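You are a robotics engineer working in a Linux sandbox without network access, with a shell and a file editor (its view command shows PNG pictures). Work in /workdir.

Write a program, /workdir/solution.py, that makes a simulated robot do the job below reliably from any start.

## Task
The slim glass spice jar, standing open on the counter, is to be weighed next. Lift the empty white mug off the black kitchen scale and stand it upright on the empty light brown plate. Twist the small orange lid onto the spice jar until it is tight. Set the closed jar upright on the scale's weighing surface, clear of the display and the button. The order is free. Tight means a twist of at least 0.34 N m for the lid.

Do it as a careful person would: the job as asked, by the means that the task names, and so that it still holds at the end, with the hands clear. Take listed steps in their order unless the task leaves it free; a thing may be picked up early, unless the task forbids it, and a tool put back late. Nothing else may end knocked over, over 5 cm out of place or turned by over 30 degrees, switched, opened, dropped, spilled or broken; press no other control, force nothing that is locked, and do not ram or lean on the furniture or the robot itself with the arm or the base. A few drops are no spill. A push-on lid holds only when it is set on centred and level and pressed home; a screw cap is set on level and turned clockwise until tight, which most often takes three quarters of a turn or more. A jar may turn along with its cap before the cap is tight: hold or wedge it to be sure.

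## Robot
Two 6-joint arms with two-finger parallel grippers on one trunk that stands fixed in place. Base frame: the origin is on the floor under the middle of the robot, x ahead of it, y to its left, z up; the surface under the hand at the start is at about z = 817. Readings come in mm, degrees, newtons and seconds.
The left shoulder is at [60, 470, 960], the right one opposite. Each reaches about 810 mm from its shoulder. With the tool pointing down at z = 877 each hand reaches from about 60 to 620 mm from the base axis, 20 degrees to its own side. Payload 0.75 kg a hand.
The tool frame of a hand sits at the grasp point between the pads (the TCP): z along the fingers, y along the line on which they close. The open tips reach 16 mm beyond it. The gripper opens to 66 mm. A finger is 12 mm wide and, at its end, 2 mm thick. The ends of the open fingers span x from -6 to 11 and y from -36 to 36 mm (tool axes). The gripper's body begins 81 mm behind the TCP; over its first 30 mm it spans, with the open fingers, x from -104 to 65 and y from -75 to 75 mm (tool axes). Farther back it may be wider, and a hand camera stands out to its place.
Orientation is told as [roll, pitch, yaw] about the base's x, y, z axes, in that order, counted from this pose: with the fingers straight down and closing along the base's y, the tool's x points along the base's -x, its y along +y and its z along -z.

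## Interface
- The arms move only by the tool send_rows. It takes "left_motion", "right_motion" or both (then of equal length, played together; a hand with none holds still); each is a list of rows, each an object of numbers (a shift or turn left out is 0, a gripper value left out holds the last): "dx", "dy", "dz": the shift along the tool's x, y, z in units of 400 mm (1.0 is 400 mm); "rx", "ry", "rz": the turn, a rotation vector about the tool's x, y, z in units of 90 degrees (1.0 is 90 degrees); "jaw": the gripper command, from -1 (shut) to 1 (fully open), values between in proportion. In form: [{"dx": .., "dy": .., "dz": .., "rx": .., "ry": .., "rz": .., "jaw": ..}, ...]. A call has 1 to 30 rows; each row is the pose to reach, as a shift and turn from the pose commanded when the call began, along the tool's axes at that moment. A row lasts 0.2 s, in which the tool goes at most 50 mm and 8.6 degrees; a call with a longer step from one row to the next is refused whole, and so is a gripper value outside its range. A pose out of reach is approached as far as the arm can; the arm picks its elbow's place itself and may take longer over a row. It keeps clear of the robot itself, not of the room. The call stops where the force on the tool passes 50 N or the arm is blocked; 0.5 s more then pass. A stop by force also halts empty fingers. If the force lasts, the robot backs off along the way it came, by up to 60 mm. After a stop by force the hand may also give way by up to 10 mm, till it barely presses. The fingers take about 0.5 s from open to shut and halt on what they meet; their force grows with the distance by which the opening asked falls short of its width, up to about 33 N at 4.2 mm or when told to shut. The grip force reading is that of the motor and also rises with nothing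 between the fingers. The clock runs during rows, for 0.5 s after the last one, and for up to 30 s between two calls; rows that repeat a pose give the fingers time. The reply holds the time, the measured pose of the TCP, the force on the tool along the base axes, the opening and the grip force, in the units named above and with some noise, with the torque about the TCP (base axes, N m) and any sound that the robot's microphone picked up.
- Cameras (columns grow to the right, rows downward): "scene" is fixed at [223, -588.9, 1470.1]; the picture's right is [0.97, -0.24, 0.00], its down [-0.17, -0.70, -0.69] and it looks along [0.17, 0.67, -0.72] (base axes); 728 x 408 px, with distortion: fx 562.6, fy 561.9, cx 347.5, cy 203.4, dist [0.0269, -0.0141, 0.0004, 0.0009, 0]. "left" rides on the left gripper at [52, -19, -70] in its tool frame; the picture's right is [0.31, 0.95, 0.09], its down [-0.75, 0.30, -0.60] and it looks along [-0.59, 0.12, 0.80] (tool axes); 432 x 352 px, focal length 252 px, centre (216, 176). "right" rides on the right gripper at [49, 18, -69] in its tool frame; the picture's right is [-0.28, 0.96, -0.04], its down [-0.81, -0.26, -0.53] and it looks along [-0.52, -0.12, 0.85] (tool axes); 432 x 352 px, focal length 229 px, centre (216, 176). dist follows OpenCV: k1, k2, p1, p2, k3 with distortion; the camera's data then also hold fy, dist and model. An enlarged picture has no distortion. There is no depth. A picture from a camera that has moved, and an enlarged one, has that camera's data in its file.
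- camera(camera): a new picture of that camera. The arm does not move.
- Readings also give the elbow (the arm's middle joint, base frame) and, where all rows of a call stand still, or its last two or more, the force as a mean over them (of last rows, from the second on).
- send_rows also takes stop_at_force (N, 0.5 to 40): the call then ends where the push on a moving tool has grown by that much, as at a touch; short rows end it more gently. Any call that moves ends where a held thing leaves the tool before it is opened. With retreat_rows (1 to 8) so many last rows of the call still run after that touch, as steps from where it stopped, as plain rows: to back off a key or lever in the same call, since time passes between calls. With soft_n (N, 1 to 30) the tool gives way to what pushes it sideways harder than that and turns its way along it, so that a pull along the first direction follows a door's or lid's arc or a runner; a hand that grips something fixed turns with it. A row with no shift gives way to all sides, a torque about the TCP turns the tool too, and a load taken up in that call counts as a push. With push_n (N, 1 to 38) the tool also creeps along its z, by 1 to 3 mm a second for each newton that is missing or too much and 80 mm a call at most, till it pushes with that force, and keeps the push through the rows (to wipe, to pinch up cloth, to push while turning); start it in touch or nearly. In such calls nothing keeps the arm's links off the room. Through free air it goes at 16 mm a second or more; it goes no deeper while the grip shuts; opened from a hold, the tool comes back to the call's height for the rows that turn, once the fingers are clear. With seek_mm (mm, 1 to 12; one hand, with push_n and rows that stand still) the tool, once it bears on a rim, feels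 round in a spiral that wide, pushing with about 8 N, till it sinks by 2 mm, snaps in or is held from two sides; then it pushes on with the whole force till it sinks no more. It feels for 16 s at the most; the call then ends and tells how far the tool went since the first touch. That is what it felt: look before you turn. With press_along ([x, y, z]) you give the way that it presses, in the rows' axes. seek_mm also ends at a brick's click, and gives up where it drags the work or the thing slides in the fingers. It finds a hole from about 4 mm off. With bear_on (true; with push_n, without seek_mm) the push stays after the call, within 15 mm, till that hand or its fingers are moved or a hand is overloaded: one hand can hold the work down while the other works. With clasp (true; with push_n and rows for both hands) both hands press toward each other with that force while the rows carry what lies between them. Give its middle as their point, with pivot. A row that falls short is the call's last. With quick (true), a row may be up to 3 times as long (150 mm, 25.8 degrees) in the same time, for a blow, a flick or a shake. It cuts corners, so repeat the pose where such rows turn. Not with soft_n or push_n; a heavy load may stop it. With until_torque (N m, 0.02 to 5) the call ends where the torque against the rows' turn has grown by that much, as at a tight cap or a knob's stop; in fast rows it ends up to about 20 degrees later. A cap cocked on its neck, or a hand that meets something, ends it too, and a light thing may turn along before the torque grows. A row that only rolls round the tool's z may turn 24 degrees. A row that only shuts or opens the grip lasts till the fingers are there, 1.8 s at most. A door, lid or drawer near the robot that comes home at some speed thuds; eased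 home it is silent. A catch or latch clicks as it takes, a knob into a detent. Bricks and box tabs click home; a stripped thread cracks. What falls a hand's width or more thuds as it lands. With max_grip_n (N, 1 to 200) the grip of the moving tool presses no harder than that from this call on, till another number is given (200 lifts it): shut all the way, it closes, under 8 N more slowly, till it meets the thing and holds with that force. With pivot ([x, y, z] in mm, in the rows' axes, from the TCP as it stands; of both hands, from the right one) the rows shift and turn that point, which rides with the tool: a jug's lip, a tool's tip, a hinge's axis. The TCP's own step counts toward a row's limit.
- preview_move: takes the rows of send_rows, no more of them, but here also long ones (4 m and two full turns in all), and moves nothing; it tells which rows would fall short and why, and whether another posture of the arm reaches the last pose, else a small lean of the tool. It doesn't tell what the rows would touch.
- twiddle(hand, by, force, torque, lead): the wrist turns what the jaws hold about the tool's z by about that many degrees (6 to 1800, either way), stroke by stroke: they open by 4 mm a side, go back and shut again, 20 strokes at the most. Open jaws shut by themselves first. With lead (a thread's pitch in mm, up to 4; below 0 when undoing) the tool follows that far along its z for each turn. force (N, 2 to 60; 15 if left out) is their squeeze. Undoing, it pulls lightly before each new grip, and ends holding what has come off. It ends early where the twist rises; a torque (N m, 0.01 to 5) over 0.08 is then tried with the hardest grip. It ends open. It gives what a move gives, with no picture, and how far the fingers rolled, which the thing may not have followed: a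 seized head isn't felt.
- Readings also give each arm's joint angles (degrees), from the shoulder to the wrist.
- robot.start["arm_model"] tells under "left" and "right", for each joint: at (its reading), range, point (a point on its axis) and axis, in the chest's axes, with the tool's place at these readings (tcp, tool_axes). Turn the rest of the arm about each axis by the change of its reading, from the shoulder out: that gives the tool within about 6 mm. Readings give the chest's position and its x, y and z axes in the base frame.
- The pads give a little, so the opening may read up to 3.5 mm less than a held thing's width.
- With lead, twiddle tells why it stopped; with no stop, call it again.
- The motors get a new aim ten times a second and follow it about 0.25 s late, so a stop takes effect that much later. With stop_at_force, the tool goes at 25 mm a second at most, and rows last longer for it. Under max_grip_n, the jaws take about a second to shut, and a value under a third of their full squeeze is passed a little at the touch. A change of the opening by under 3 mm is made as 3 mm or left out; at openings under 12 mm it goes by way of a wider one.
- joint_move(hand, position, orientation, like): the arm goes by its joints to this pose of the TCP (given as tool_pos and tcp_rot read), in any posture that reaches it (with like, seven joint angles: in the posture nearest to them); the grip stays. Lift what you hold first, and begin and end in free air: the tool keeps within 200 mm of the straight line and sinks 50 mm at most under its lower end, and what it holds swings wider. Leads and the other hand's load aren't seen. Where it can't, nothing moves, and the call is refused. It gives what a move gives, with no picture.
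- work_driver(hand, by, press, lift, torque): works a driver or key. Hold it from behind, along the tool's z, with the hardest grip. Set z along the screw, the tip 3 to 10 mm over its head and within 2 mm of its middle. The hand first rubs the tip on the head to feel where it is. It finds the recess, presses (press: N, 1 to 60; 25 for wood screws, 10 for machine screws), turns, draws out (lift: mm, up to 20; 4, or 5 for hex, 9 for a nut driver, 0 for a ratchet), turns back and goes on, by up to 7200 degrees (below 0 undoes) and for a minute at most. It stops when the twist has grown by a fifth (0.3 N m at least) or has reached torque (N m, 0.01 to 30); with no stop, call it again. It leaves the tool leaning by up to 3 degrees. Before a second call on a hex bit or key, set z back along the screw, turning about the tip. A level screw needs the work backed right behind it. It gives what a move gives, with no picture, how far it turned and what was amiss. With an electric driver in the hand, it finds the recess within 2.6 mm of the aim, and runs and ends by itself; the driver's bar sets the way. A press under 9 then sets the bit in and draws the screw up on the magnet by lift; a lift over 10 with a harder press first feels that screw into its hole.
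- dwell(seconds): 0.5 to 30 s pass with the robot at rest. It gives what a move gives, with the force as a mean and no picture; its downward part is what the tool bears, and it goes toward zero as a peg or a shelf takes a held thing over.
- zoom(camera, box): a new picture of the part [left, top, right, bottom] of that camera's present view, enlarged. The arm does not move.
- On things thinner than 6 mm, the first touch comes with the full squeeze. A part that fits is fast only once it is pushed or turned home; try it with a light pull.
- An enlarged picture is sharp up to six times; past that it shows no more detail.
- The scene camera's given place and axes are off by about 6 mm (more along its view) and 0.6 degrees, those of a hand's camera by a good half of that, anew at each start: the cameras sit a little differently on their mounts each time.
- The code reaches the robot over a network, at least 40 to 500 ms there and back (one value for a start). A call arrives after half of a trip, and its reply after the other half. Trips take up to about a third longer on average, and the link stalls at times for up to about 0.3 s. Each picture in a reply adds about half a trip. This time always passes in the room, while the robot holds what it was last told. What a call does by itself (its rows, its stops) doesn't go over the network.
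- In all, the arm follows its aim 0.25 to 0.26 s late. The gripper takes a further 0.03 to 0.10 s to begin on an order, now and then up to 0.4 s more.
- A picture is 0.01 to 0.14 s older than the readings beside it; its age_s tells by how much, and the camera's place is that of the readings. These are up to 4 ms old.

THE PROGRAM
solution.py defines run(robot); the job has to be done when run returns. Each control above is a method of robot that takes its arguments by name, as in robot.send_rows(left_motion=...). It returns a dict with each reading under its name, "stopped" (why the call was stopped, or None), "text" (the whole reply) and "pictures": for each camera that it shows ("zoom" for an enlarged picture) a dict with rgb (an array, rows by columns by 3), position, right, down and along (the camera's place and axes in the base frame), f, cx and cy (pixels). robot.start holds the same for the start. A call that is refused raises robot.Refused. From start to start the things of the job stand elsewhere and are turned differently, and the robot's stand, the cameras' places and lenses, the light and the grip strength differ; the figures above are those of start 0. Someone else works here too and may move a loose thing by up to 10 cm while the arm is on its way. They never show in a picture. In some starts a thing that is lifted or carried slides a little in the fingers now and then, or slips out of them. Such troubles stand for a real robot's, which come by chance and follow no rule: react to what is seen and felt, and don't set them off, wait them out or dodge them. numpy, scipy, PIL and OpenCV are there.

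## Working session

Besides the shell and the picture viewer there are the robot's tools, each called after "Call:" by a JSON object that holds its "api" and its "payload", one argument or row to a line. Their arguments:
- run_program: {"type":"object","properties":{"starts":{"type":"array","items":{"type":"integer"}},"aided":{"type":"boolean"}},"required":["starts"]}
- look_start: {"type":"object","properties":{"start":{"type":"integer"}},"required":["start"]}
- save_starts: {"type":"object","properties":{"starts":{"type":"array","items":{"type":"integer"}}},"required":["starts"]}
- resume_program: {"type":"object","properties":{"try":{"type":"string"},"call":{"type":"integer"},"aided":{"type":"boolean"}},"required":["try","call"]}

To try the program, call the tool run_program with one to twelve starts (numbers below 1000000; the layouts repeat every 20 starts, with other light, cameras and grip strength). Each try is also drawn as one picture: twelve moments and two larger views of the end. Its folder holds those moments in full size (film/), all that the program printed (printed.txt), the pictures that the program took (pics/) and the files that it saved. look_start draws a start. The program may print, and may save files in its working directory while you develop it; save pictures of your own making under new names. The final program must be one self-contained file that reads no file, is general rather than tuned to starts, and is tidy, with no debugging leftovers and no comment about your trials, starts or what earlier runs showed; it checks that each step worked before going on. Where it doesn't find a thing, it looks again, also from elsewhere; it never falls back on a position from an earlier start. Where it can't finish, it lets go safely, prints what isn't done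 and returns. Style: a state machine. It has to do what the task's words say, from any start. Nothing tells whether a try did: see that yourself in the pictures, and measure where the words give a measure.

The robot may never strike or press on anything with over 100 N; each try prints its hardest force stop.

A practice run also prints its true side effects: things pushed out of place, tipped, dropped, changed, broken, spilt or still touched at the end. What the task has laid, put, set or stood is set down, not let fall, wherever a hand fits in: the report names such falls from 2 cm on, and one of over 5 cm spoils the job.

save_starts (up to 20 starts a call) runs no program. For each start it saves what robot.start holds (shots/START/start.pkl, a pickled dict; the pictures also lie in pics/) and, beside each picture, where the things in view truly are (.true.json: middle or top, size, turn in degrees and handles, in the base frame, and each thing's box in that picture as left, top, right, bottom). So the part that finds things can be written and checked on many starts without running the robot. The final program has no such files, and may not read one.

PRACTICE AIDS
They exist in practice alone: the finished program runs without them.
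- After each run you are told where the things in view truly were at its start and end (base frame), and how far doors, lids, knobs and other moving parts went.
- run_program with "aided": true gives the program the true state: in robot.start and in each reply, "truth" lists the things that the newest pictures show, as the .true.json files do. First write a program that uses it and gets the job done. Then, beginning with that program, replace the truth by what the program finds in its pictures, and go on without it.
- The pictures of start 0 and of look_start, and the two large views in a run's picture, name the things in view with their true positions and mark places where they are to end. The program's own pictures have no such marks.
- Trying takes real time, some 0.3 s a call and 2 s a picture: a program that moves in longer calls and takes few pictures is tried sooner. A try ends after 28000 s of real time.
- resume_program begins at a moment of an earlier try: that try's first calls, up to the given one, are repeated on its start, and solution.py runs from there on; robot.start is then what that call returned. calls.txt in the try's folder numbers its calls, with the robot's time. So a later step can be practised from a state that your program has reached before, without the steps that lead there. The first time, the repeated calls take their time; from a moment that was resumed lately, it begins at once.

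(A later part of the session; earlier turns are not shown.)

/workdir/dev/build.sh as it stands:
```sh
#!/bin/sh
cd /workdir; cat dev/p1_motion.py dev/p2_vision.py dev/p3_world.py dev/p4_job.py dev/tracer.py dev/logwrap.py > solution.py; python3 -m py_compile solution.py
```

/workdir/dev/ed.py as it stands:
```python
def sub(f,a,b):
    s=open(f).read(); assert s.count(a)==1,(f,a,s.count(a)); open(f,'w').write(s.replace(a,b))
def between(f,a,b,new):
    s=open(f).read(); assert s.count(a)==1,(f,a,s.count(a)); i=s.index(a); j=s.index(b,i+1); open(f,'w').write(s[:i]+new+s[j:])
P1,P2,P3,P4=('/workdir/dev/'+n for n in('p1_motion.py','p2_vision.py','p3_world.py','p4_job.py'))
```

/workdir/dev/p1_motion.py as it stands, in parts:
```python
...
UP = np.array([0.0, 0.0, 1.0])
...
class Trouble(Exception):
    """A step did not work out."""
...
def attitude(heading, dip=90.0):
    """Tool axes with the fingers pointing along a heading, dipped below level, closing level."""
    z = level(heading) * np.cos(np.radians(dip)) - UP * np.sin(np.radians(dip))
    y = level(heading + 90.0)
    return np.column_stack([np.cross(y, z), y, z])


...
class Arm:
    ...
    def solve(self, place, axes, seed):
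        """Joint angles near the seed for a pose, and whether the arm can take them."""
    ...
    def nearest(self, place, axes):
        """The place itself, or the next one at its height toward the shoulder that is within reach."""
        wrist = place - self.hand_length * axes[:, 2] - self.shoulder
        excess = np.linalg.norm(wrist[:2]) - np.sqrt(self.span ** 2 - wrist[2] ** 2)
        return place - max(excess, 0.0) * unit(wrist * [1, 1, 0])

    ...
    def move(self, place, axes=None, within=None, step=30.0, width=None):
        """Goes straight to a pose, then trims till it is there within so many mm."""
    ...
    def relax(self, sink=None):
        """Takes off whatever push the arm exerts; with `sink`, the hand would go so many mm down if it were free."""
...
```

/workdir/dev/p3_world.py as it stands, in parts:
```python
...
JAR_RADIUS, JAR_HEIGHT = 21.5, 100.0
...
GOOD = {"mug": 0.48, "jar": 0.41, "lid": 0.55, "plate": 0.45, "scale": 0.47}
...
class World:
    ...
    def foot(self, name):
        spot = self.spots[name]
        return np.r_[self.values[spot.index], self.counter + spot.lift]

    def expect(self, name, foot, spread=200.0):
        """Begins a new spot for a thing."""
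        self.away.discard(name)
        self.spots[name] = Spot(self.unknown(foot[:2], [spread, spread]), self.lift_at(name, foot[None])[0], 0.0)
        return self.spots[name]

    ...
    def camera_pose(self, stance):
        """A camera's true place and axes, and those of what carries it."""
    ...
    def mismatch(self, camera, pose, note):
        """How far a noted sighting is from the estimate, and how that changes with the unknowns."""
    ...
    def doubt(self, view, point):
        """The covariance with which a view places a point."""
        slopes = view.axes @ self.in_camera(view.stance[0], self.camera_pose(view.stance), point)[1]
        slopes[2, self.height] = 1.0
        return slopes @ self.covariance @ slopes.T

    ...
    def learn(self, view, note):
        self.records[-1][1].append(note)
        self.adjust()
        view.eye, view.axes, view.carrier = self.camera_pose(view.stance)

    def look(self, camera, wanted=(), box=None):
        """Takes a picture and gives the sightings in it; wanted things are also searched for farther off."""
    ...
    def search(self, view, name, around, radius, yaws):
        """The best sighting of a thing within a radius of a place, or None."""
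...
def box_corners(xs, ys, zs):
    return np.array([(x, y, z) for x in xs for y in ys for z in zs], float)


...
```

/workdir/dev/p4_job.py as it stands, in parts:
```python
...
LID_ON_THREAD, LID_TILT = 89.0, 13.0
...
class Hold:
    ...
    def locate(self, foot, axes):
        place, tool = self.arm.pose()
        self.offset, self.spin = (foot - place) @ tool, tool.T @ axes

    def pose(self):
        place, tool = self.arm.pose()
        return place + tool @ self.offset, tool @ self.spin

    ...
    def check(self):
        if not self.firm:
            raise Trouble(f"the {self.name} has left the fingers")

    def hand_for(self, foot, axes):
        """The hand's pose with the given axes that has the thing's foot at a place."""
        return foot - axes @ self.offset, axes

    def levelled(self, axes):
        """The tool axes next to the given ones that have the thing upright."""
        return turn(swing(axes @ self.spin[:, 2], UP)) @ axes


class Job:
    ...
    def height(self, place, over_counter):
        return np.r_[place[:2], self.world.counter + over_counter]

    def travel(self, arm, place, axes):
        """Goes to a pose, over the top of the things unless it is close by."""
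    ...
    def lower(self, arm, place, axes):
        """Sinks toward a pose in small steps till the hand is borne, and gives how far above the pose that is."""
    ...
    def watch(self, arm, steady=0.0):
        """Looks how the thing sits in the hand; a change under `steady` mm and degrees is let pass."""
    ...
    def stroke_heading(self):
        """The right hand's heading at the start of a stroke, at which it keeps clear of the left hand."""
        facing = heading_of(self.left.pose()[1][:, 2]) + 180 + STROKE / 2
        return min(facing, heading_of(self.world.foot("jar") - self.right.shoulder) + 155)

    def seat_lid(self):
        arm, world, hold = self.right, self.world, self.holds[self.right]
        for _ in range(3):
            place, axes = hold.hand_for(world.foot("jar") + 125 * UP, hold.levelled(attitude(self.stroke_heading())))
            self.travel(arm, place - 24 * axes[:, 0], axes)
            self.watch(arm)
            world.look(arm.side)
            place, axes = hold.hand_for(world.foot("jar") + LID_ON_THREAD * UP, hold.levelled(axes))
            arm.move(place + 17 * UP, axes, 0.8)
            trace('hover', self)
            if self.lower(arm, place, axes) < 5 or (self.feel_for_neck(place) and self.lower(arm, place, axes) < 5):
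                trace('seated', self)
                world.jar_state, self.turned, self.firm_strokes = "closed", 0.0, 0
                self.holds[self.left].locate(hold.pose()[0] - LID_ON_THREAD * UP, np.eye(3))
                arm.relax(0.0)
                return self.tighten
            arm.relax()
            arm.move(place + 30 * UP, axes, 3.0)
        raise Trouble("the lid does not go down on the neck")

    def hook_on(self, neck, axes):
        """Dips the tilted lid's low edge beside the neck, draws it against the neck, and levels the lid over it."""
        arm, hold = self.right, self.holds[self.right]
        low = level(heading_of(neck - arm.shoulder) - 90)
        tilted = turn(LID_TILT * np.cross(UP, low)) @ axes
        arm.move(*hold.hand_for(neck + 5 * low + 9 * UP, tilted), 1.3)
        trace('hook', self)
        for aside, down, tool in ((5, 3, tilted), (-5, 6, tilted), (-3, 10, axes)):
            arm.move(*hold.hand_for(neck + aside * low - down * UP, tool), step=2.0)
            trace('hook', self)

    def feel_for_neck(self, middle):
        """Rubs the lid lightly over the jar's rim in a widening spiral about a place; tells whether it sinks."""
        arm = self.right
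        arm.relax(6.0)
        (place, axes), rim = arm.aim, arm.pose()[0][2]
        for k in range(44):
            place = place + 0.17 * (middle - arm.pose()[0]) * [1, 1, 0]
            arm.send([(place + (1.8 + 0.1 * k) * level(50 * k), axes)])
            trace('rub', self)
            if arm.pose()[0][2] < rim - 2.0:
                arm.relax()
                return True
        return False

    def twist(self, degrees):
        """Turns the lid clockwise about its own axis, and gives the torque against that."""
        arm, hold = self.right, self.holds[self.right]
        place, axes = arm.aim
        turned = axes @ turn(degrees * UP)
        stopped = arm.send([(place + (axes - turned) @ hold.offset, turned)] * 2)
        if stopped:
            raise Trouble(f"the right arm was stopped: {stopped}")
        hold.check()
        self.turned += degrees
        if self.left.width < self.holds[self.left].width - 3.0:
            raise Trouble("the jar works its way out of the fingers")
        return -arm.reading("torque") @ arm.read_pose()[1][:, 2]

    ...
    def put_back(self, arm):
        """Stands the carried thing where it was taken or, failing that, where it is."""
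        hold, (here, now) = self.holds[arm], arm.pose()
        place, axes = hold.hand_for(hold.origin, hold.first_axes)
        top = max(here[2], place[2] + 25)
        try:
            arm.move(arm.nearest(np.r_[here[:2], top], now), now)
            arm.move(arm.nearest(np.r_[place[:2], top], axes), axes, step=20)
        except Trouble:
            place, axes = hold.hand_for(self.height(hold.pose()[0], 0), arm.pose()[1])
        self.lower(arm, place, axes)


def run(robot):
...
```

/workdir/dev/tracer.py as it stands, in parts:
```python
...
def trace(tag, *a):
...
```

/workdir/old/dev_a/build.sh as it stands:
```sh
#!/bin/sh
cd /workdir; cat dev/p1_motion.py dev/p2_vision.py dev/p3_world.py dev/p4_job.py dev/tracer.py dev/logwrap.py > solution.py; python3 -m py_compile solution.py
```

```bash
cd /workdir && cat dev/p3_world.py
```

```text
def rounded_box(length, width, corner, height):
    angles = np.radians([90 * k + a for k in range(4) for a in range(0, 91, 15)] + [0])
    signs = np.array([s for s in ((1, 1), (-1, 1), (-1, -1), (1, -1)) for _ in range(7)] + [(1, 1)])
    flat = signs * (np.array([length, width]) / 2 - corner) + corner * np.c_[np.cos(angles), np.sin(angles)]
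    return np.c_[flat, np.full(len(flat), height)]


def cylinder(radius, heights):
    return np.array([radius * level(a) + z * UP for z in heights for a in range(0, 360, 20)])


def finger_parts(side, width):
    """Corners of a finger and of its root, in the tool's axes."""
    parts = (((TIP, -1, 9, 0, 2), (-50, -25, 27, 6, 26), (-20, -14, 15, 3, 22)), ((-40, -30, 26, 4, 60), (-55, -30, 30, 4, 60)))
    return [np.array([(x, side * (width / 2 + y), z) for z, x0, x1, *ys in part for x in (x0, x1) for y in ys], float)
            for part in parts]


SCALE_TOP, PLATE_FLOOR = 18.0, 8.5
MUG_RADIUS, MUG_HEIGHT = 43.0, 80.0
JAR_RADIUS, JAR_HEIGHT = 21.5, 100.0
LID_RADIUS, LID_HEIGHT, LID_SEAT = 19.5, 18.0, 85.5

SHAPES = {
    "mug": Round([(41.6, 79.2, "all"), (43.2, 77.4, "near"), (40.5, 4.0, "near")], [(40.8, 8, 72)], 7.0),
    "jar": Round([(16.7, 99.3, "far"), (14.3, 99.5, "front"), (19.8, 71.7, "near"), (21.5, 57.3, "near"),
                  (21.8, 9.8, "near")], [(21.8, 10, 54), (21.3, 59, 73), (17.2, 90, 97)], 3.5),
    "lid": Round([(18.4, 17.4, "all"), (19.4, 0.3, "near")], [(19.3, 3, 14)], 2.5),
    "plate": Round([(94.0, 22.4, "all")], [], 8.0),
    "scale": Drawn([rounded_box(220, 170, 19, 16.5), rounded_box(24, 60, 0.1, 18) - [86, 0, 0]], 8.0),
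}
LABEL, BODY = [(21.6, 57.3, "near"), (21.8, 9.8, "near")], [(21.8, 10, 54), (21.3, 59, 73)]
JAR_SHAPES = {
    ("open", "above"): SHAPES["jar"],
    ("open", "beside"): Round(LABEL + [(16.5, 99.3, "near"), (20.0, 0.5, "near")], BODY + [(17.0, 86, 97)], 3.5),
    ("closed", "above"): Round(LABEL + [(18.4, 102.6, "all"), (19.4, 85.5, "near")], BODY + [(19.3, 88, 99)], 3.5),
    ("closed", "beside"): Round(LABEL + [(19.0, 102.2, "near"), (19.4, 85.5, "near"), (20.0, 0.5, "near")],
                                BODY + [(19.3, 88, 99)], 3.5),
}
MUG_RIM = Round([(41.0, 78.0, "near")], [], 2.5, bead=2.05)
OPEN_FINGERS = Drawn([np.array(line) * [1, side, 1] for side in (1, -1) for line in (
    [(0, 33, 16), (8.4, 33, 16)], [(-1.1, 33.1, 15), (-7.7, 34.9, -3)], [(9.2, 34.6, 15), (12.1, 44.9, -3)])], 1.5)
GRID = {"mug": 5.0, "jar": 3.0, "lid": 3.0, "plate": 7.0, "scale": 8.0}
GOOD = {"mug": 0.48, "jar": 0.41, "lid": 0.55, "plate": 0.45, "scale": 0.47}


def sweep(view, shape, feet, axes, step):
    """How well the outline suits the picture's edges at each of many places."""
    scores = np.zeros(len(feet))
    blurs = 2.0 ** np.clip(np.round(np.log2(0.45 * step * view.zoom_at(feet + axes @ shape.middle))), 0, 2)
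    for blur in np.unique(blurs):
        chosen = np.flatnonzero(blurs == blur)
        for part in np.array_split(chosen, len(chosen) // 2000 + 1):
            points, tangents, weights = shape.outline((view.eye - feet[part]) @ axes)
            points = feet[part, None] + points @ axes.T
            pixels, normals = view.trace(points, tangents @ axes.T)
            field, shown = sample(view.edge_field(blur), pixels), view.shows(points, pixels)
            nx, ny = normals[..., 0], normals[..., 1]
            match = field[..., 0] * (nx * nx - ny * ny) + field[..., 1] * 2 * nx * ny
            scores[part] = (match * shown * weights).sum(1) / ((shown + 0.3) * weights).sum(1)
    return scores


def warmth(seen, rings, middle, spread):
    """Red minus blue as a share of the brightness, on arcs (radius, height) of a fitted thing; 0 degrees faces the camera."""
    view = seen.view
    facing = heading_of((view.eye - seen.foot) @ seen.axes) + middle
    patch = np.array([r * level(facing + a) + z * UP for r, z in rings for a in np.linspace(-spread, spread, 12)])
    points = seen.foot + patch @ seen.axes.T
    pixels = view.project(points)
    colours = sample(view.rgb, pixels)[view.shows(points, pixels)]
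    return (colours[:, 0] - colours[:, 2]) / (colours.sum(1) + 0.02)


def window_contrast(seen, end):
    """How clearly a display stands out at one end of the fitted scale; mere print does not count."""
    view, colours = seen.view, []
    for xs in ((79, 86, 93), (68, 103)):
        points = seen.foot + box_corners(end * np.array(xs), range(-24, 25, 6), [SCALE_TOP]) @ seen.axes.T
        pixels = view.project(points)
        if not view.shows(points, pixels).all():
            return 0.0
        colours.append(np.median(sample(view.lab, pixels), axis=0))
    return max(np.linalg.norm(colours[0] - colours[1]) - 25.0, 0.0)


class Spot:
    """Where a thing stood for a while."""

    def __init__(self, index, lift, yaw):
        self.index, self.lift, self.yaw = index, lift, yaw


class World:
    """Finds the things, and estimates their places together with the errors of the cameras and the joints."""

    def __init__(self, link, arms):
        self.link, self.arms = link, arms
        self.values, self.priors, self.spreads = np.zeros(0), np.zeros(0), np.zeros(0)
        self.covariance = np.zeros((0, 0))
        self.height = self.unknown([820.0], [12.0])
        self.sizes = {name: self.unknown([1.0], [0.012]) for name in SHAPES}
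        self.mounts = {"scene": self.unknown(np.zeros(6), [4, 4, 10, 0.5, 0.5, 0.5])}
        self.offsets, self.brackets = {}, {}
        self.scene = View(link.reading["pictures"]["scene"])
        for side, arm in arms.items():
            self.mounts[side] = self.unknown(np.zeros(6), [2, 2, 4, 0.3, 0.3, 0.3])
            self.offsets[side] = self.unknown(np.zeros(12), OFFSET_SPREAD + SAG_SPREAD)
            view, (place, axes) = View(link.reading["pictures"][side]), arm.read_pose()
            self.brackets[side] = (view.eye - place) @ axes, axes.T @ view.axes
        self.spots, self.records = {}, []
        self.away, self.jar_state = set(), "open"
        self.display_way = -level(0)

    def unknown(self, values, spreads):
        """Adds numbers to estimate, and gives their indices."""
        first = len(self.values)
        self.values, self.priors = np.r_[self.values, values], np.r_[self.priors, values]
        self.spreads = np.r_[self.spreads, spreads]
        self.covariance = block_diag(self.covariance, np.diag(np.square(spreads)))
        return np.arange(first, len(self.values))

    @property
    def counter(self):
        return self.values[self.height][0]

    def size(self, name):
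        return self.values[self.sizes[name]][0]

    def foot(self, name):
        spot = self.spots[name]
        return np.r_[self.values[spot.index], self.counter + spot.lift]

    def expect(self, name, foot, spread=200.0):
        """Begins a new spot for a thing."""
        self.away.discard(name)
        self.spots[name] = Spot(self.unknown(foot[:2], [spread, spread]), self.lift_at(name, foot[None])[0], 0.0)
        return self.spots[name]

    def shape(self, name, view):
        if name == "jar":
            return JAR_SHAPES[self.jar_state, "above" if view.eye[2] > self.counter + 140 else "beside"]
        return SHAPES[name]

    def stance(self, camera, view):
        """What the readings tell of a picture: the camera, its place and the joints of its arm."""
        joints = terms = None
        if camera in self.arms:
            arm, (offset, spin) = self.arms[camera], self.brackets[camera]
            tool = view.axes @ spin.T
            joints = arm.solve(view.eye - tool @ offset, tool, arm.joints())[0]
            terms = arm.error_terms(joints)
        return camera, view.eye, view.axes, joints, terms

    def camera_pose(self, stance):
        """A camera's true place and axes, and those of what carries it."""
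        camera, eye, axes, joints, terms = stance
        carrier = (None, None, None)
        if joints is not None:
            arm = self.arms[camera]
            place, tool, jacobian = arm.forward(joints + terms @ self.values[self.offsets[camera]])
            carrier, (offset, spin) = (place, tool, jacobian @ terms), self.brackets[camera]
            eye, axes = place + tool @ offset, tool @ spin
        mount = self.values[self.mounts[camera]]
        return eye + axes @ mount[:3], axes @ turn(mount[3:]), carrier

    def in_camera(self, camera, pose, point, on_tool=False):
        """A point in a camera's axes, and how that changes with the unknowns."""
        eye, axes, (place, _, jacobian) = pose
        slopes = np.zeros((3, len(self.values)))
        slopes[:, self.mounts[camera]] = np.c_[axes, np.cross(np.radians(axes.T), point - eye).T]
        if jacobian is not None and not on_tool:
            slopes[:, self.offsets[camera]] = jacobian[:3] + np.cross(np.radians(jacobian[3:].T), point - place).T
        return (point - eye) @ axes, -axes.T @ slopes

    def mismatch(self, camera, pose, note):
        """How far a noted sighting is from the estimate, and how that changes with the unknowns."""
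        name, spot, middle, seen, _ = note
        if spot is None:
            expected, slopes = self.in_camera(camera, pose, pose[2][0] + pose[2][1] @ middle, on_tool=True)
            return expected - seen, slopes
        point = np.r_[self.values[spot.index], self.counter + spot.lift] + middle * self.size(name)
        expected, slopes = self.in_camera(camera, pose, point)
        slopes[:, np.r_[spot.index, self.height]] = pose[1].T
        slopes[:, self.sizes[name][0]] = middle @ pose[1] - seen
        return expected - seen * self.size(name), slopes

    def adjust(self):
        """Solves for the unknowns that best explain all sightings so far."""
        for _ in range(6):
            information = np.diag(self.spreads ** -2.0)
            pull = (self.priors - self.values) / self.spreads ** 2
            for stance, notes in self.records:
                pose = self.camera_pose(stance)
                for note in notes:
                    miss, slopes = self.mismatch(stance[0], pose, note)
                    weight = note[4] / np.sqrt(1 + miss @ note[4] @ miss / 6)
                    information += slopes.T @ weight @ slopes
                    pull -= slopes.T @ weight @ miss
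            self.covariance = np.linalg.inv(information)
            step = self.covariance @ pull
            self.values += step
            if np.abs(step).max() < 0.5:
                break
        for side, arm in self.arms.items():
            arm.errors = self.values[self.offsets[side]]

    @staticmethod
    def note(name, spot, seen, sway):
        """A sighting as a point in the camera's axes with its weight; `sway` is the camera's unsteadiness in degrees."""
        view = seen.view
        ray = (seen.middle - view.eye) @ view.axes
        distance = np.linalg.norm(ray)
        blur = np.hypot(0.25, 0.25 / view.zoom_at(seen.middle))
        spread = view.axes.T @ np.linalg.inv(seen.information[:3, :3] + 1e-4 * np.eye(3)) @ view.axes
        spread += np.eye(3) * (0.4 ** 2 + blur ** 2 + np.radians(sway * distance) ** 2)
        spread += np.outer(ray, ray) * ((blur / seen.shape.radius) ** 2 + 0.003 ** 2) / seen.shown ** 2
        return name, spot, seen.shape.middle, ray, np.linalg.inv(spread)

    def doubt(self, view, point):
        """The covariance with which a view places a point."""
        slopes = view.axes @ self.in_camera(view.stance[0], self.camera_pose(view.stance), point)[1]
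        slopes[2, self.height] = 1.0
        return slopes @ self.covariance @ slopes.T

    def picture(self, camera, box=None):
        """A new view, with its camera's place corrected and the robot's own parts masked."""
        if box is None:
            view = View(self.link.call("camera", camera=camera)["pictures"][camera])
        else:
            view = View(self.link.call("zoom", camera=camera, box=box)["pictures"]["zoom"])
        view.stance = self.stance(camera, view)
        view.eye, view.axes, view.carrier = self.camera_pose(view.stance)
        self.records.append((view.stance, []))
        if camera in self.arms and self.arms[camera].width > JAW_OPEN - 0.5:
            self.sight_fingers(view)
        for side, arm in self.arms.items():
            place, axes = arm.pose()
            for part in finger_parts(1, arm.width) + finger_parts(-1, arm.width):
                view.hide(place + part @ axes.T, 3 if side == camera else 1)
            if side != camera:
                for part in HAND_PARTS:
                    view.hide(place + part @ axes.T)
                chain = [place - 100 * axes[:, 2], place - 200 * axes[:, 2], arm.reading("elbow") + 30 * UP, arm.shoulder]
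                for a, b in zip(chain, chain[1:]):
                    view.hide((np.linspace(a, b, 6)[:, None] + 32 * np.vstack([view.axes.T, -view.axes.T])).reshape(-1, 3))
        return view

    def sight_fingers(self, view):
        """Learns how a hand's camera sits from where it shows the open fingers."""
        place, axes, _ = view.carrier
        mount = self.mounts[view.stance[0]][:3]
        spans = np.ceil(3 * np.sqrt(np.diag(self.covariance)[mount]) / [1, 1, 3])
        shifts = np.stack(np.meshgrid(*(np.arange(-n, n + 1) for n in spans)), -1).reshape(-1, 3) * [1, 1, 3]
        places = place + shifts @ view.axes.T
        seen = Sighting(view, OPEN_FINGERS, places[sweep(view, OPEN_FINGERS, places, axes, 1.5).argmax()], axes, reach=2.0)
        if seen.quality > 0.78:
            self.learn(view, self.note("fingers", None, seen, 0.0))

    def learn(self, view, note):
        self.records[-1][1].append(note)
        self.adjust()
        view.eye, view.axes, view.carrier = self.camera_pose(view.stance)

    def look(self, camera, wanted=(), box=None):
        """Takes a picture and gives the sightings in it; wanted things are also searched for farther off."""
        view, sightings = self.picture(camera, box), {}
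        for name in ("mug", "plate", "scale", "lid", "jar"):
            if name not in self.away:
                radius = 0.0 if name not in wanted else 130.0 if name in self.spots else 450.0
                seen = self.sight(view, name, radius)
                if seen:
                    sightings[name] = seen
                if seen and name == "mug":
                    view.hide(seen.foot + cylinder(MUG_RADIUS + 2, (0, MUG_HEIGHT)))
        return sightings

    def look_closely(self, around, radius, wanted=()):
        """Looks at a place through the scene camera, enlarged."""
        box = self.scene_box(around, radius)
        return self.look("scene", wanted, box) if box else {}

    def scene_box(self, around, radius):
        pixel, half = self.scene.project(around), radius * self.scene.zoom_at(around)
        size = np.array(self.scene.free.shape[::-1])
        low, high = np.clip(pixel - half, 0, size), np.clip(pixel + half, 0, size)
        return np.r_[low, high].astype(int).tolist() if np.all(high - low > 0.7 * half) else None

    def sight_held(self, view, name, foot, axes):
        """A sighting of the thing in the camera's hand, which may have slid down from the given pose."""
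        shape, play = (MUG_RIM, 4) if name == "mug" else (self.shape(name, view), 6)
        feet = foot + box_corners(range(-6, 7, 3), range(-6, 7, 3), np.arange(-45, 8, 1.5))
        scores, found = sweep(view, shape, feet, axes, 2.0), []
        for _ in range(6):
            start = feet[scores.argmax()]
            scores[np.linalg.norm(feet - start, axis=1) < 5] = -1
            found.append(Sighting(view, shape, start, axes, (play, play, 0), reach=3.0))
        self.last = found
        found = [s for s in found if s.shown > 0.1 and np.linalg.norm((s.middle - foot - axes @ shape.middle)[:2]) < 15
                 and s.quality > GOOD[name] - 0.05 and (name == "mug" or self.colour_suits(name, s))]
        return max(found, key=lambda s: s.merit, default=None)

    def colour_suits(self, name, seen):
        """Tells the white mug from coloured ones, and the orange lid from the jar's neck."""
        if name == "mug":
            outside = warmth(seen, ((41, 25), (41, 45), (41, 62)), 0, 60)
            inside = warmth(seen, ((39, 60), (39, 70)), 180, 70)
            return not len(outside) or not len(inside) or -0.13 < np.median(outside) - np.median(inside) < 0.22
        if name == "lid" or (name == "jar" and self.jar_state == "closed"):
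            base = 0.0 if name == "lid" else LID_SEAT
            tones = warmth(seen, ((7, base + 18), (14, base + 18), (19, base + 12), (19, base + 6)), 0, 80)
            return len(tones) > 0 and np.percentile(tones, 80) > 0.25
        return True

    def lift_at(self, name, places):
        """How high over the counter a thing stands at some places."""
        lift = np.zeros(len(places))
        if name in ("plate", "scale"):
            return lift
        if "plate" in self.spots:
            lift[np.linalg.norm(places[:, :2] - self.foot("plate")[:2], axis=1) < 80] = PLATE_FLOOR
        if "scale" in self.spots:
            lift[self.off_scale(places) < 0] = SCALE_TOP
        elif name == "mug":
            lift[:] = SCALE_TOP
        return lift

    def off_scale(self, places):
        """The distance of places from the scale's edge; below zero on the scale."""
        local = (places[..., :2] - self.foot("scale")[:2]) @ turn(self.spots["scale"].yaw * UP)[:2, :2]
        over = np.abs(local) - [110.0, 85.0]
        return np.linalg.norm(np.maximum(over, 0), axis=-1) + np.minimum(over.max(-1), 0)

    def search(self, view, name, around, radius, yaws):
        """The best sighting of a thing within a radius of a place, or None."""
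        shape, step = self.shape(name, view), GRID[name]
        ticks = np.arange(-int(radius / step), int(radius / step) + 1) * step
        places = np.stack(np.meshgrid(ticks, ticks), -1).reshape(-1, 2)
        places = places[np.linalg.norm(places, axis=1) <= radius] + around[:2]
        feet = np.c_[places, self.counter + self.lift_at(name, places)]
        rise = np.sqrt(self.doubt(view, around)[2, 2] + 9.0)
        layer = step * (view.eye[2] - self.counter) / shape.radius
        layers = int(2 * rise / layer + 0.5)
        feet = np.vstack([feet + k * layer * UP for k in range(-layers, layers + 1)])
        half = np.array(view.free.shape[::-1]) / 2
        margin = 0.3 * shape.radius * view.zoom_at(feet + shape.middle)[:, None]
        feet = feet[np.all(np.abs(view.project(feet + shape.middle) - half) < half + np.minimum(margin, 40), axis=1)]
        if not len(feet):
            return None
        scores = np.array([sweep(view, shape, feet, turn(yaw * UP), step) for yaw in yaws])
        best, rays = scores.max(0), unit(feet + shape.middle - view.eye)
        found = []
        for _ in range(6):
            k = best.argmax()
            if best[k] < 0.15:
                break
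            yaw = yaws[scores[:, k].argmax()]
            for flip in (0, 180) if name == "scale" else (0,):
                seen = Sighting(view, shape, feet[k], turn((yaw + flip) * UP), (0, 0, 10 * (name == "scale")), rise, 1.2 * step)
                if seen.shown > 0.45 and self.colour_suits(name, seen):
                    found.append(seen)
            best[np.linalg.norm(rays - rays[k], axis=1) * np.linalg.norm(feet[k] - view.eye) < 1.5 * step] = 0
        seen = max(found, key=lambda s: s.merit, default=None)
        self.last = found
        least = GOOD[name] - 0.07 * (name == "jar" and radius < 30)
        return seen if seen and seen.merit > least else None

    def sight(self, view, name, radius=0.0):
        """Looks for a thing where it is expected, then within a radius, and learns from what is seen."""
        spot, seen = self.spots.get(name), None
        around = self.foot(name) if spot else np.r_[WORK_MIDDLE, self.counter]
        turns = name == "scale"
        if spot:
            near = 8.0 + 3.0 * np.sqrt(np.trace(self.doubt(view, around)))
            seen = self.search(view, name, around, min(near, 120.0), spot.yaw + np.array([-6, 0, 6] if turns else [0]))
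        if radius and not seen:
            seen = self.search(view, name, around, radius, np.arange(0, 180, 6) if turns else [0])
        if not seen:
            return None
        camera = view.stance[0]
        sway = 0.02 if camera == "scene" else 0.2
        if spot:
            note = self.note(name, spot, seen, sway)
            miss, slopes = self.mismatch(camera, self.camera_pose(view.stance), note)
            if miss @ np.linalg.solve(slopes @ self.covariance @ slopes.T + np.linalg.inv(note[4]), miss) > 25:
                spot = None
        if not spot:
            spot = self.expect(name, seen.foot)
        local = (seen.middle - view.eye) @ view.axes, view.axes.T @ seen.axes
        self.learn(view, self.note(name, spot, seen, sway))
        seen.middle, seen.axes = view.eye + view.axes @ local[0], view.axes @ local[1]
        if turns:
            spot.yaw = heading_of(seen.axes[:, 0])
            self.display_way += level(spot.yaw) * (window_contrast(seen, 1) - window_contrast(seen, -1))
            spot.yaw += 180 * (level(spot.yaw) @ self.display_way > 0)
        return seen


def box_corners(xs, ys, zs):
    return np.array([(x, y, z) for x in xs for y in ys for z in zs], float)


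OFFSET_SPREAD = [1.5, 0.6, 0.6, 3.0, 1.5, 3.0]
SAG_SPREAD = [0.01, 0.04, 0.08, 0.2, 0.25, 0.01]
WORK_MIDDLE = (440.0, 20.0)
HAND_PARTS = [box_corners((-25, 25), (-77, 77), (-70, -97)), box_corners((-115, 66), (-25, 25), (-80, -135))]
```

```bash
cd /workdir && ls runs | tail -8; cat runs/021_start52/printed.txt | head -20; cut -c1-230 runs/021_start52/show.txt | sed -n 1,200p | grep -v '^ *jar moved' | grep -v 'hook' | head -120
```

```text
020_start61
020_start63
020_start65
020_start68
020_start72
020_start78
021_start52
021_start63
_seat: the right arm cannot reach [386. -24. 962.]
_seat: the right arm cannot reach [380. -15. 961.]
Not done: twist the lid on tight; set the jar on the scale
3   look scene plate85 scale53 lid82 jar58 NO-mug
4   look scene lid86 jar69 NO-mug
5   look scene scale52 lid86 jar69 NO-mug
6   look scene plate82 NO-mug
9   look right mug58 plate59 scale58 lid86 jar58
11   look right mug75 scale61 lid74 jar61
13   look right lid70 jar60
16   look left mug52 scale67 lid81 jar57
18   look left plate75
20   look left mug73 scale64 lid80
20 == survey t40 m[-2.4  5.3  1. ] j[-0.7  3.4  1. ] l[-1.2  5.   1. ]
22   look left mug70 lid72
24   look left mug59 lid83
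27   look left mug67 scale67 lid81 jar39
29   look left mug64 lid69 jar47
32   grip left 2.4 33.1
32 == take_mug t52 m[-0.6  5.9  0.6] j[-0.1  3.5  0.6] l[-0.5  4.9  0.6]
36   watch mug q73 sh51 w 2.4 low 38 tilt 0 true 38 1 [-1.  7.]
38   watch mug q72 sh52 w 2.4 low 37 tilt 0 true 38 1 [-1.  7.]
40   watch mug q70 sh53 w 2.4 low 39 tilt 0 true 39 1 [-1.  7.]
42   watch mug q67 sh51 w 2.4 low 39 tilt 0 true 39 1 [-1.  7.]
44   watch mug q69 sh53 w 2.4 low 39 tilt 0 true 39 1 [-0.  7.]
46   watch mug q71 sh51 w 2.4 low 38 tilt 0 true 38 1 [-1.  6.]
48   watch mug q71 sh52 w 2.4 low 38 tilt 0 true 39 1 [-1.  6.]
50   watch mug q72 sh53 w 2.4 low 39 tilt 0 true 39 1 [-1.  7.]
52   watch mug q75 sh53 w 2.4 low 39 tilt 0 true 40 1 [-1.  7.]
54   watch mug q72 sh52 w 2.4 low 39 tilt 0 true 40 1 [-2.  6.]
56   watch mug q72 sh52 w 2.4 low 39 tilt 0 true 40 1 [-2.  6.]
58   watch mug q77 sh52 w 2.4 low 39 tilt 0 true 39 1 [-2.  7.]
60   watch mug q76 sh53 w 2.4 low 39 tilt 0 true 40 1 [-2.  6.]
61   look scene plate68
69   lower 0.7051214960853258 21.5/6 13.4/7 9.9/6 5.6/5 2.1/6 0.8/12 0.7/19 0.7/14
76   look left mug79 plate78
76 == place_mug t92 m[-3.9  5.4 -0.2] j[-0.1  3.7  0.3] l[-0.4  5.1  0.3]
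79   look scene mug61 plate77 scale75 lid82 jar62
81   look left scale68 jar48
83   look left scale53 jar54
85   look left scale60 jar51
87   grip left 42.0 32.9
89   look left jar57
89 == hold_jar t108 m[-4.3  6.1  0.2] j[-1.   4.7  0.7] l[-0.6  6.2  0.7]
91   look right mug57 scale49 lid87 jar57
93   look right plate59 lid81
97   grip right 38.1 32.9
97 == take_lid t119 m[-3.8  6.8 -0.2] j[0.4 5.4 0.3]
100   watch lid q91 sh55 w 37.6 low 129 tilt 2 true 129 1 [1. 6.]
101 view -24 0 125 prior [-0.7 -1.2 -0.4]
103 view 0 45 125 0.56 0.90 [-0.5 -0.6 -0.1] prior [-1.7 -1.2 -0.9]
113 == recover t142 m[-3.8  6.8 -0.2] j[0.6 5.5 0.3] l[-28.7   4.7   0.3]
117   look scene mug61 plate74 scale75 jar61
118   look scene scale63 lid70 jar71
120   look left scale64 jar46
122   look left scale55 jar55
124   look left scale60 jar54
126   grip left 42.0 32.8
128   look left scale48 jar59
128 == hold_jar t163 m[-4.6  7.2  0.1] j[0.  5.3 0.6] l[1.6 9.2 0.6]
130   look right lid66 jar35
132   look right lid74
134   grip right 37.8 32.9
134 == take_lid t172 m[-4.6  7.1  0.3] j[-5.1 14.9  0.8]
137   watch lid q89 sh55 w 37.8 low 129 tilt 1 true 128 179 [-0.  6.]
138 view -24 0 125 prior [-5.   8.5 -1.2]
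140 view 0 45 125 0.55 0.92 [-0.4 -0.8 -2. ] prior [-6.   8.  -2.4]
150 == recover t195 m[-4.6  7.1  0.3] j[-0.1  5.3  0.8] l[0.1 7.2 0.8]
154   look scene mug61 plate77 scale74 lid62 jar60
156   look left scale62 jar46
158   look left scale54 jar55
160   look left scale60 lid58 jar52
162   grip left 42.0 33.4
164   look left scale51 jar55
164 == hold_jar t216 m[-5.1  7.4  0.4] j[0.5 5.8 0.9] l[-1.1  7.7  0.9]
167   look right lid65 jar46
169   look right lid69 jar54
171   grip right 37.8 32.7
171 == take_lid t228 m[-5.   7.4  0.2] j[0.4 6.4 0.7]
174   watch lid q87 sh59 w 37.4 low 126 tilt 0 true 125 180 [0. 6.]
175 view -24 0 125 0.34 0.80 [-2.6  0.3 -2.4] prior [ 0.3  0.2 -1.2]
177 view 0 45 125 0.51 0.78 [-0.  -0.5 -1.1] prior [ 0.1 -0.2 -1.6]
179 view 0 -45 125 0.53 0.75 [ 1.  -0.1 -2.4] prior [ 1.9  0.  -1.3]
181 view -15 55 135 0.58 0.91 [-0.3 -0.7 -1.7] prior [ 0.  -0.7 -1.3]
183 view -15 -55 135 prior [ 1.5 -0.1 -0.8]
185 view 0 40 112 0.50 0.74 [ 0.1 -0.8 -1. ] prior [ 0.4 -0.5 -1.5]
187 view 0 -40 112 0.51 0.72 [ 1.7 -0.4 -2. ] prior [ 2.2 -0.2 -1. ]
195   lower 12.646802655382885 (0, 0) h108(5,-2,102;167,7) h105(5,-3,100;167,7) h105(6,-2,100;167,7) h102(0,3,100;179,0) 13.0/-2 12.6/0
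195      jar moved [-2.  0.  0.]
198   watch lid q82 sh67 w 37.4 low 106 tilt 1 true 110 180 [-1.  7.]
205   lower 8.723752792777645 (3, 0) h108(9,-6,104;166,1) h99(10,-6,96;165,1) h99(9,-5,96;166,0) h97(-1,3,100;179,0) 8.3/1 8.7/2
205      jar moved [1. 0. 0.]
208   watch lid q84 sh58 w 37.4 low 115 tilt 2 true 114 178 [-0.  6.]
215   lower 12.98842084553553 (0, 3) h108(7,-2,101;167,1) h104(8,-2,97;167,1) h104(9,-1,98;167,1) h102(5,2,100;178,0) 13.1/-2 13.0/0
215      jar moved [0. 0. 0.]
218   watch lid q82 sh71 w 37.4 low 108 tilt 1 true 112 180 [-1.  7.]
226   lower 8.436343640950781 (-3, 0) h109(4,-3,106;166,1) h101(5,-2,98;166,0) h101(5,-3,98;166,0) h97(-6,6,101;179,0) 8.5/0 8.4/1
226      jar moved [0. 0. 0.]
229   watch lid q79 sh63 w 37.4 low 111 tilt 0 true 114 179 [-2.  6.]
237   lower 8.20141860877186 (0, -3) h107(3,-7,104;166,1) h100(3,-8,97;166,1) h100(3,-7,97;166,0) h97(-4,0,100;179,0) 8.0/-0 8.2/2
237      jar moved [0. 0. 0.]
240   watch lid q86 sh60 w 37.4 low 118 tilt 1 true 117 179 [-1.  7.]
248   lower 12.772284554335215 (2, 2) h108(8,-3,101;167,1) h104(8,-3,97;167,1) h104(8,-3,98;167,0) h102(4,0,100;178,1) 12.8/-1 12.8/1
248      jar moved [0. 0. 0.]
251   watch lid q83 sh67 w 37.4 low 109 tilt 1 true 113 180 [-2.  6.]
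259   lower 8.529959610195988 (-2, -2) h109(3,-6,106;166,1) h101(3,-6,98;166,1) h100(4,-5,98;167,0) h97(-6,2,100;179,0) 8.5/2 8.5/1
259      jar moved [1. 1. 0.]
262   watch lid q86 sh59 w 37.4 low 118 tilt 1 true 117 179 [-0.  7.]
269   lower 12.994501810437441 (2, -2) h108(4,-5,101;167,1) h104(7,-6,97;167,1) h104(7,-5,97;167,0) h102(4,-3,100;178,0) 12.9/-1 13.0/2
269      jar moved [0. 0. 0.]
272   watch lid q82 sh78 w 37.4 low 109 tilt 2 true 113 179 [-2.  7.]
279   lower 8.538137140202139 (-2, 2) h107(5,-2,104;166,1) h101(6,-1,98;166,1) h100(7,0,98;166,0) h97(-2,5,100;179,0) 8.4/-0 8.5/4
279      jar moved [0. 0. 0.]
282   watch lid q80 sh60 w 37.4 low 118 tilt 1 true 117 179 [-0.  7.]
290   lower 13.034205064226512 (0, 5) h110(8,0,102;167,1) h105(9,0,98;167,0) h105(10,1,98;167,0) h102(5,4,100;178,0) 13.2/-2 13.0/0
290      jar moved [0. 0. 0.]
293   watch lid q83 sh76 w 37.4 low 108 tilt 1 true 112 180 [-2.  6.]
300   lower 8.32012921234525 (5, 0) h110(9,-7,107;166,1) h99(9,-8,96;166,0) h99(10,-7,96;166,0) h97(1,-1,100;180,0) 8.2/-1 8.3/1
300      jar moved [0. 0. 0.]
303   watch lid q83 sh60 w 37.4 low 119 tilt 1 true 117 179 [-1.  7.]
312   lower 13.320021644998064 (0, -5) h110(1,-7,102;167,1) h105(3,-8,97;167,1) h105(3,-8,98;167,0) h103(-1,-5,100;178,0) 13.3/-2 13.3/6
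312      jar moved [0. 0. 0.]
315   watch lid q82 sh63 w 37.4 low 115 tilt 1 true 114 180 [-1.  7.]
```

```bash
cd /workdir && cat > dev/an30.py <<'E'
import pickle,sys,numpy as np
np.set_printoptions(precision=1,suppress=True,linewidth=200)
L=pickle.load(open(sys.argv[1]+'/log.pkl','rb'))
a,b=int(sys.argv[2]),int(sys.argv[3]); side=sys.argv[4] if len(sys.argv)>4 else 'right'
name=sys.argv[5] if len(sys.argv)>5 else 'lid'
for i in [0]+list(range(a,b)):
    n,kw,r=L[i]
    t=[x for x in (r.get('truth') or []) if x['name']==name]
    rows=kw.get(side+'_motion')
    print(i,n,len(rows) if rows else '', ('jaw %.2f'%rows[-1]['jaw']) if rows and 'jaw' in rows[-1] else '', np.array(r.get(side+'_tool_pos',[])),np.array(r.get(side+'_tcp_rot',[])),r.get(side+'_grip_width'),np.array(r.get(side+'_ft_force',[])),[(x.get('centre'),x.get('tilt')) for x in t])
E
python3 dev/an30.py runs/021_start52 96 120
```

```text
0 start   [ 323.2 -145.1 1053.9] [-0.4  0.5  0.2] 66.0 [-1.  -0.1 -0.5] [([520.0, -89.0, 825.0], 0)]
96 send_rows 2  [521.8 -92.8 835. ] [ 1.3 -6.3 89.8] 56.1 [ 9.9  8.9 -4.9] [([520.0, -89.0, 825.0], 0)]
97 send_rows 1 jaw -1.00 [523.  -92.  836.7] [ 0.9 -6.6 89.9] 38.1 [25.1 19.2  0.3] [([522.0, -88.0, 827.0], 0)]
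98 send_rows 5  [ 501.1 -109.8  961.3] [ 1.  -6.6 90. ] 38.1 [-1.6 -1.1 -9.1] [([499.0, -107.0, 952.0], 0)]
99 send_rows 18  [385.4 -82.8 964.8] [   0.6   -9.7 -156.1] 37.6 [19.  22.7  2. ] [([384.0, -77.0, 954.0], 1)]
100 camera   [] [] None [] [([384.0, -77.0, 954.0], 1)]
101 camera   [] [] None [] [([384.0, -78.0, 954.0], 1)]
102 send_rows 4  [ 424.4 -116.9  958.4] [   0.7  -10.  -155.8] 37.6 [-20.6 -18.2  -6.5] [([423.0, -112.0, 947.0], 1)]
103 camera   [] [] None [] [([423.0, -112.0, 947.0], 1)]
104 send_rows 1  [ 424.4 -116.9  958.4] [   0.7  -10.  -155.8] 37.6 [-20.7 -18.1  -7.7] [([423.0, -112.0, 947.0], 1)]
105 send_rows 18  [ 502.7 -106.6  955. ] [ 0.9 -6.6 90.2] 37.6 [-25.3 -19.3  -7.5] [([501.0, -104.0, 945.0], 0)]
106 send_rows 1  [ 502.9 -106.4  954.2] [ 0.9 -6.7 90.3] 37.6 [16.1 12.7  6. ] [([501.0, -103.0, 945.0], 0)]
107 send_rows 1 jaw 0.81 [ 503.  -106.8  954.1] [ 0.8 -6.5 90.3] 59.6 [18.4 13.5  6.1] [([534.0, -105.0, 831.0], 164)]
108 send_rows 6  [ 486.1 -126.8 1016. ] [ 0.9 -6.7 89.9] 59.6 [ 4.8  3.9 -5.7] [([531.0, -102.0, 825.0], 180)]
109 send_rows 1 jaw 1.00 [ 486.  -127.4 1018.3] [ 0.8 -6.9 89.9] 65.6 [-5.1 -4.  -2. ] [([531.0, -102.0, 825.0], 180)]
110 send_rows   [ 486.  -127.4 1018.3] [ 0.8 -6.9 89.9] 65.6 [-5.1 -3.2 -2.1] [([531.0, -102.0, 825.0], 180)]
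111 send_rows   [ 486.  -127.4 1018.3] [ 0.8 -6.9 89.9] 65.6 [-4.3 -2.5 -2.6] [([531.0, -102.0, 825.0], 180)]
112 send_rows   [ 486.  -127.4 1018.3] [ 0.8 -6.9 89.9] 65.6 [-4.6 -3.5 -1.7] [([531.0, -102.0, 825.0], 180)]
113 send_rows   [ 486.  -127.4 1018.3] [ 0.8 -6.9 89.9] 65.6 [-4.8 -3.3 -2.1] [([531.0, -102.0, 825.0], 180)]
114 send_rows 11  [ 258.2 -346.7 1035.4] [-0.2  1.7 29.9] 65.6 [10.3  6.9  4.4] [([531.0, -102.0, 825.0], 180)]
115 send_rows   [ 257.5 -347.  1035.8] [-0.2  1.6 29.7] 65.6 [9.5 5.3 4. ] [([531.0, -102.0, 825.0], 180)]
116 send_rows   [ 257.5 -347.1 1035.8] [-0.3  1.6 29.7] 65.6 [10.5  6.5  5. ] [([531.0, -102.0, 825.0], 180)]
117 camera   [] [] None [] [([531.0, -102.0, 825.0], 180)]
118 zoom   [] [] None [] [([531.0, -102.0, 825.0], 180)]
119 send_rows   [ 257.5 -347.1 1035.8] [-0.3  1.6 29.7] 65.6 [10.   6.9  3.7] [([531.0, -102.0, 825.0], 180)]
```

```bash
cd /workdir/dev && cat > /tmp/e.py <<'E'
from ed import *
sub(P4,'''        try:
            arm.move(arm.nearest(np.r_[here[:2], top], now), now)
            arm.move(arm.nearest(np.r_[place[:2], top], axes), axes, step=20)
        except Trouble:
            place, axes = hold.hand_for(self.height(hold.pose()[0], 0), arm.pose()[1])
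        self.lower(arm, place, axes)
''','''        try:
            for via, tool in ((np.r_[here[:2], top], now), (np.r_[place[:2], top], axes), (place + 25 * UP, axes)):
                arm.move(arm.nearest(via, tool), tool, step=20)
            self.lower(arm, place, axes)
        except Trouble:
            hold.check()
            self.lower(arm, *hold.hand_for(self.height(hold.pose()[0], 0), arm.pose()[1]))
''')
between(P4,'    def seat_lid(self):','    def hook_on(','''    def seat_lid(self):
        arm, world, hold = self.right, self.world, self.holds[self.right]
        for _ in range(4):
            place, axes = hold.hand_for(world.foot("jar") + 125 * UP, hold.levelled(attitude(self.stroke_heading())))
            self.travel(arm, place + 45 * axes[:, 1], axes)
            self.watch(arm)
            world.look(arm.side)
            place, axes = hold.hand_for(world.foot("jar") + LID_ON_THREAD * UP, hold.levelled(axes))
            trace('hover', self)
            self.hook_on(world.foot("jar") + JAR_HEIGHT * UP, axes)
            if self.lower(arm, np.r_[arm.pose()[0][:2], place[2]], axes) < 5:
                trace('seated', self)
                world.jar_state, self.turned, self.firm_strokes = "closed", 0.0, 0
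                self.holds[self.left].locate(hold.pose()[0] - LID_ON_THREAD * UP, np.eye(3))
                arm.relax(0.0)
                return self.tighten
            arm.relax()
            arm.move(place + 36 * UP, axes, 3.0, step=8)
        raise Trouble("the lid does not go down on the neck")

''')
between(P4,'    def feel_for_neck(','    def twist(','')
sub(P4,'''            trace('hook', self)

    def twist(''','''            trace('hook', self)
        arm.relax()

    def twist(''')
sub(P3,'''    def search(self, view, name, around, radius, yaws):
        """The best sighting of a thing within a radius of a place, or None."""''','''    def search(self, view, name, around, radius, yaws, least):
        """The best sighting of a thing within a radius of a place, or None if its merit is too low."""''')
sub(P3,'''        least = GOOD[name] - 0.07 * (name == "jar" and radius < 30)
''','')
between(P3,'    def sight(self, view','        local = (seen.middle','''    def surprise(self, name, seen):
        """The squared distance, in standard deviations, of a sighting from where the thing is expected."""
        if name not in self.spots:
            return np.inf
        stance, note = seen.view.stance, self.note(name, self.spots[name], seen)
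        miss, slopes = self.mismatch(stance[0], self.camera_pose(stance), note)
        return miss @ np.linalg.solve(slopes @ self.covariance @ slopes.T + np.linalg.inv(note[4]), miss)

    def sight(self, view, name, radius=0.0):
        """Looks for a thing where it is expected, then within a radius, and learns from what is seen."""
        spot, seen = self.spots.get(name), None
        around = self.foot(name) if spot else np.r_[WORK_MIDDLE, self.counter]
        turns = name == "scale"
        if spot:
            near = min(8.0 + 3.0 * np.sqrt(np.trace(self.doubt(view, around))), 120.0)
            least = FAINT_GLASS if name == "jar" and near < 30 else GOOD[name]
            seen = self.search(view, name, around, near, spot.yaw + np.array([-6, 0, 6] if turns else [0]), least)
            if seen and seen.merit < GOOD[name] and self.surprise(name, seen) > 4:
                seen = None
        if radius and not seen:
            seen = self.search(view, name, around, radius, np.arange(0, 180, 6) if turns else [0], GOOD[name])
        if not seen:
            return None
        if self.surprise(name, seen) > 25:
            spot = self.expect(name, seen.foot)
''')
sub(P3,'self.learn(view, self.note(name, spot, seen, sway))','self.learn(view, self.note(name, spot, seen))')
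sub(P3,'self.note("fingers", None, seen, 0.0)','self.note("fingers", None, seen)')
sub(P3,'''    def note(name, spot, seen, sway):
        """A sighting as a point in the camera's axes with its weight; `sway` is the camera's unsteadiness in degrees."""
        view = seen.view
''','''    def note(name, spot, seen):
        """A sighting as a point in the camera's axes, with its weight."""
        view = seen.view
        sway = 0.0 if spot is None else 0.02 if view.stance[0] == "scene" else 0.2
''')
sub(P3,'''"plate": 0.45, "scale": 0.47}
''','''"plate": 0.45, "scale": 0.47}
FAINT_GLASS = 0.34
OFFSET_SPREAD = [1.5, 0.6, 0.6, 3.0, 1.5, 3.0]
SAG_SPREAD = [0.01, 0.04, 0.08, 0.2, 0.25, 0.01]
WORK_MIDDLE = (440.0, 20.0)
HAND_PARTS = [box_corners((-25, 25), (-77, 77), (-70, -97)), box_corners((-115, 66), (-25, 25), (-80, -135))]
''')
s=open(P3).read(); i=s.index('\n\ndef box_corners'); s=s[:i]
s=s.replace('''def rounded_box(''','''def box_corners(xs, ys, zs):
    return np.array([(x, y, z) for x in xs for y in ys for z in zs], float)


def rounded_box(''',1)
open(P3,'w').write(s)
E
PYTHONPATH=. python3 /tmp/e.py && sh build.sh && tail -5 p3_world.py && grep -n "search(" *.py | grep -v '^an\|^t[0-9]' | head
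```

```text
        if turns:
            spot.yaw = heading_of(seen.axes[:, 0])
            self.display_way += level(spot.yaw) * (window_contrast(seen, 1) - window_contrast(seen, -1))
            spot.yaw += 180 * (level(spot.yaw) @ self.display_way > 0)
        return seen
p3_world.py:346:    def search(self, view, name, around, radius, yaws, least):
p3_world.py:395:            seen = self.search(view, name, around, near, spot.yaw + np.array([-6, 0, 6] if turns else [0]), least)
p3_world.py:399:            seen = self.search(view, name, around, radius, np.arange(0, 180, 6) if turns else [0], GOOD[name])
x_seat.py:11:        v = world.picture('right'); s = world.search(v, 'jar', world.foot('jar'), 12, [0]); _pic(v, [s] if s else [], 'r')
```

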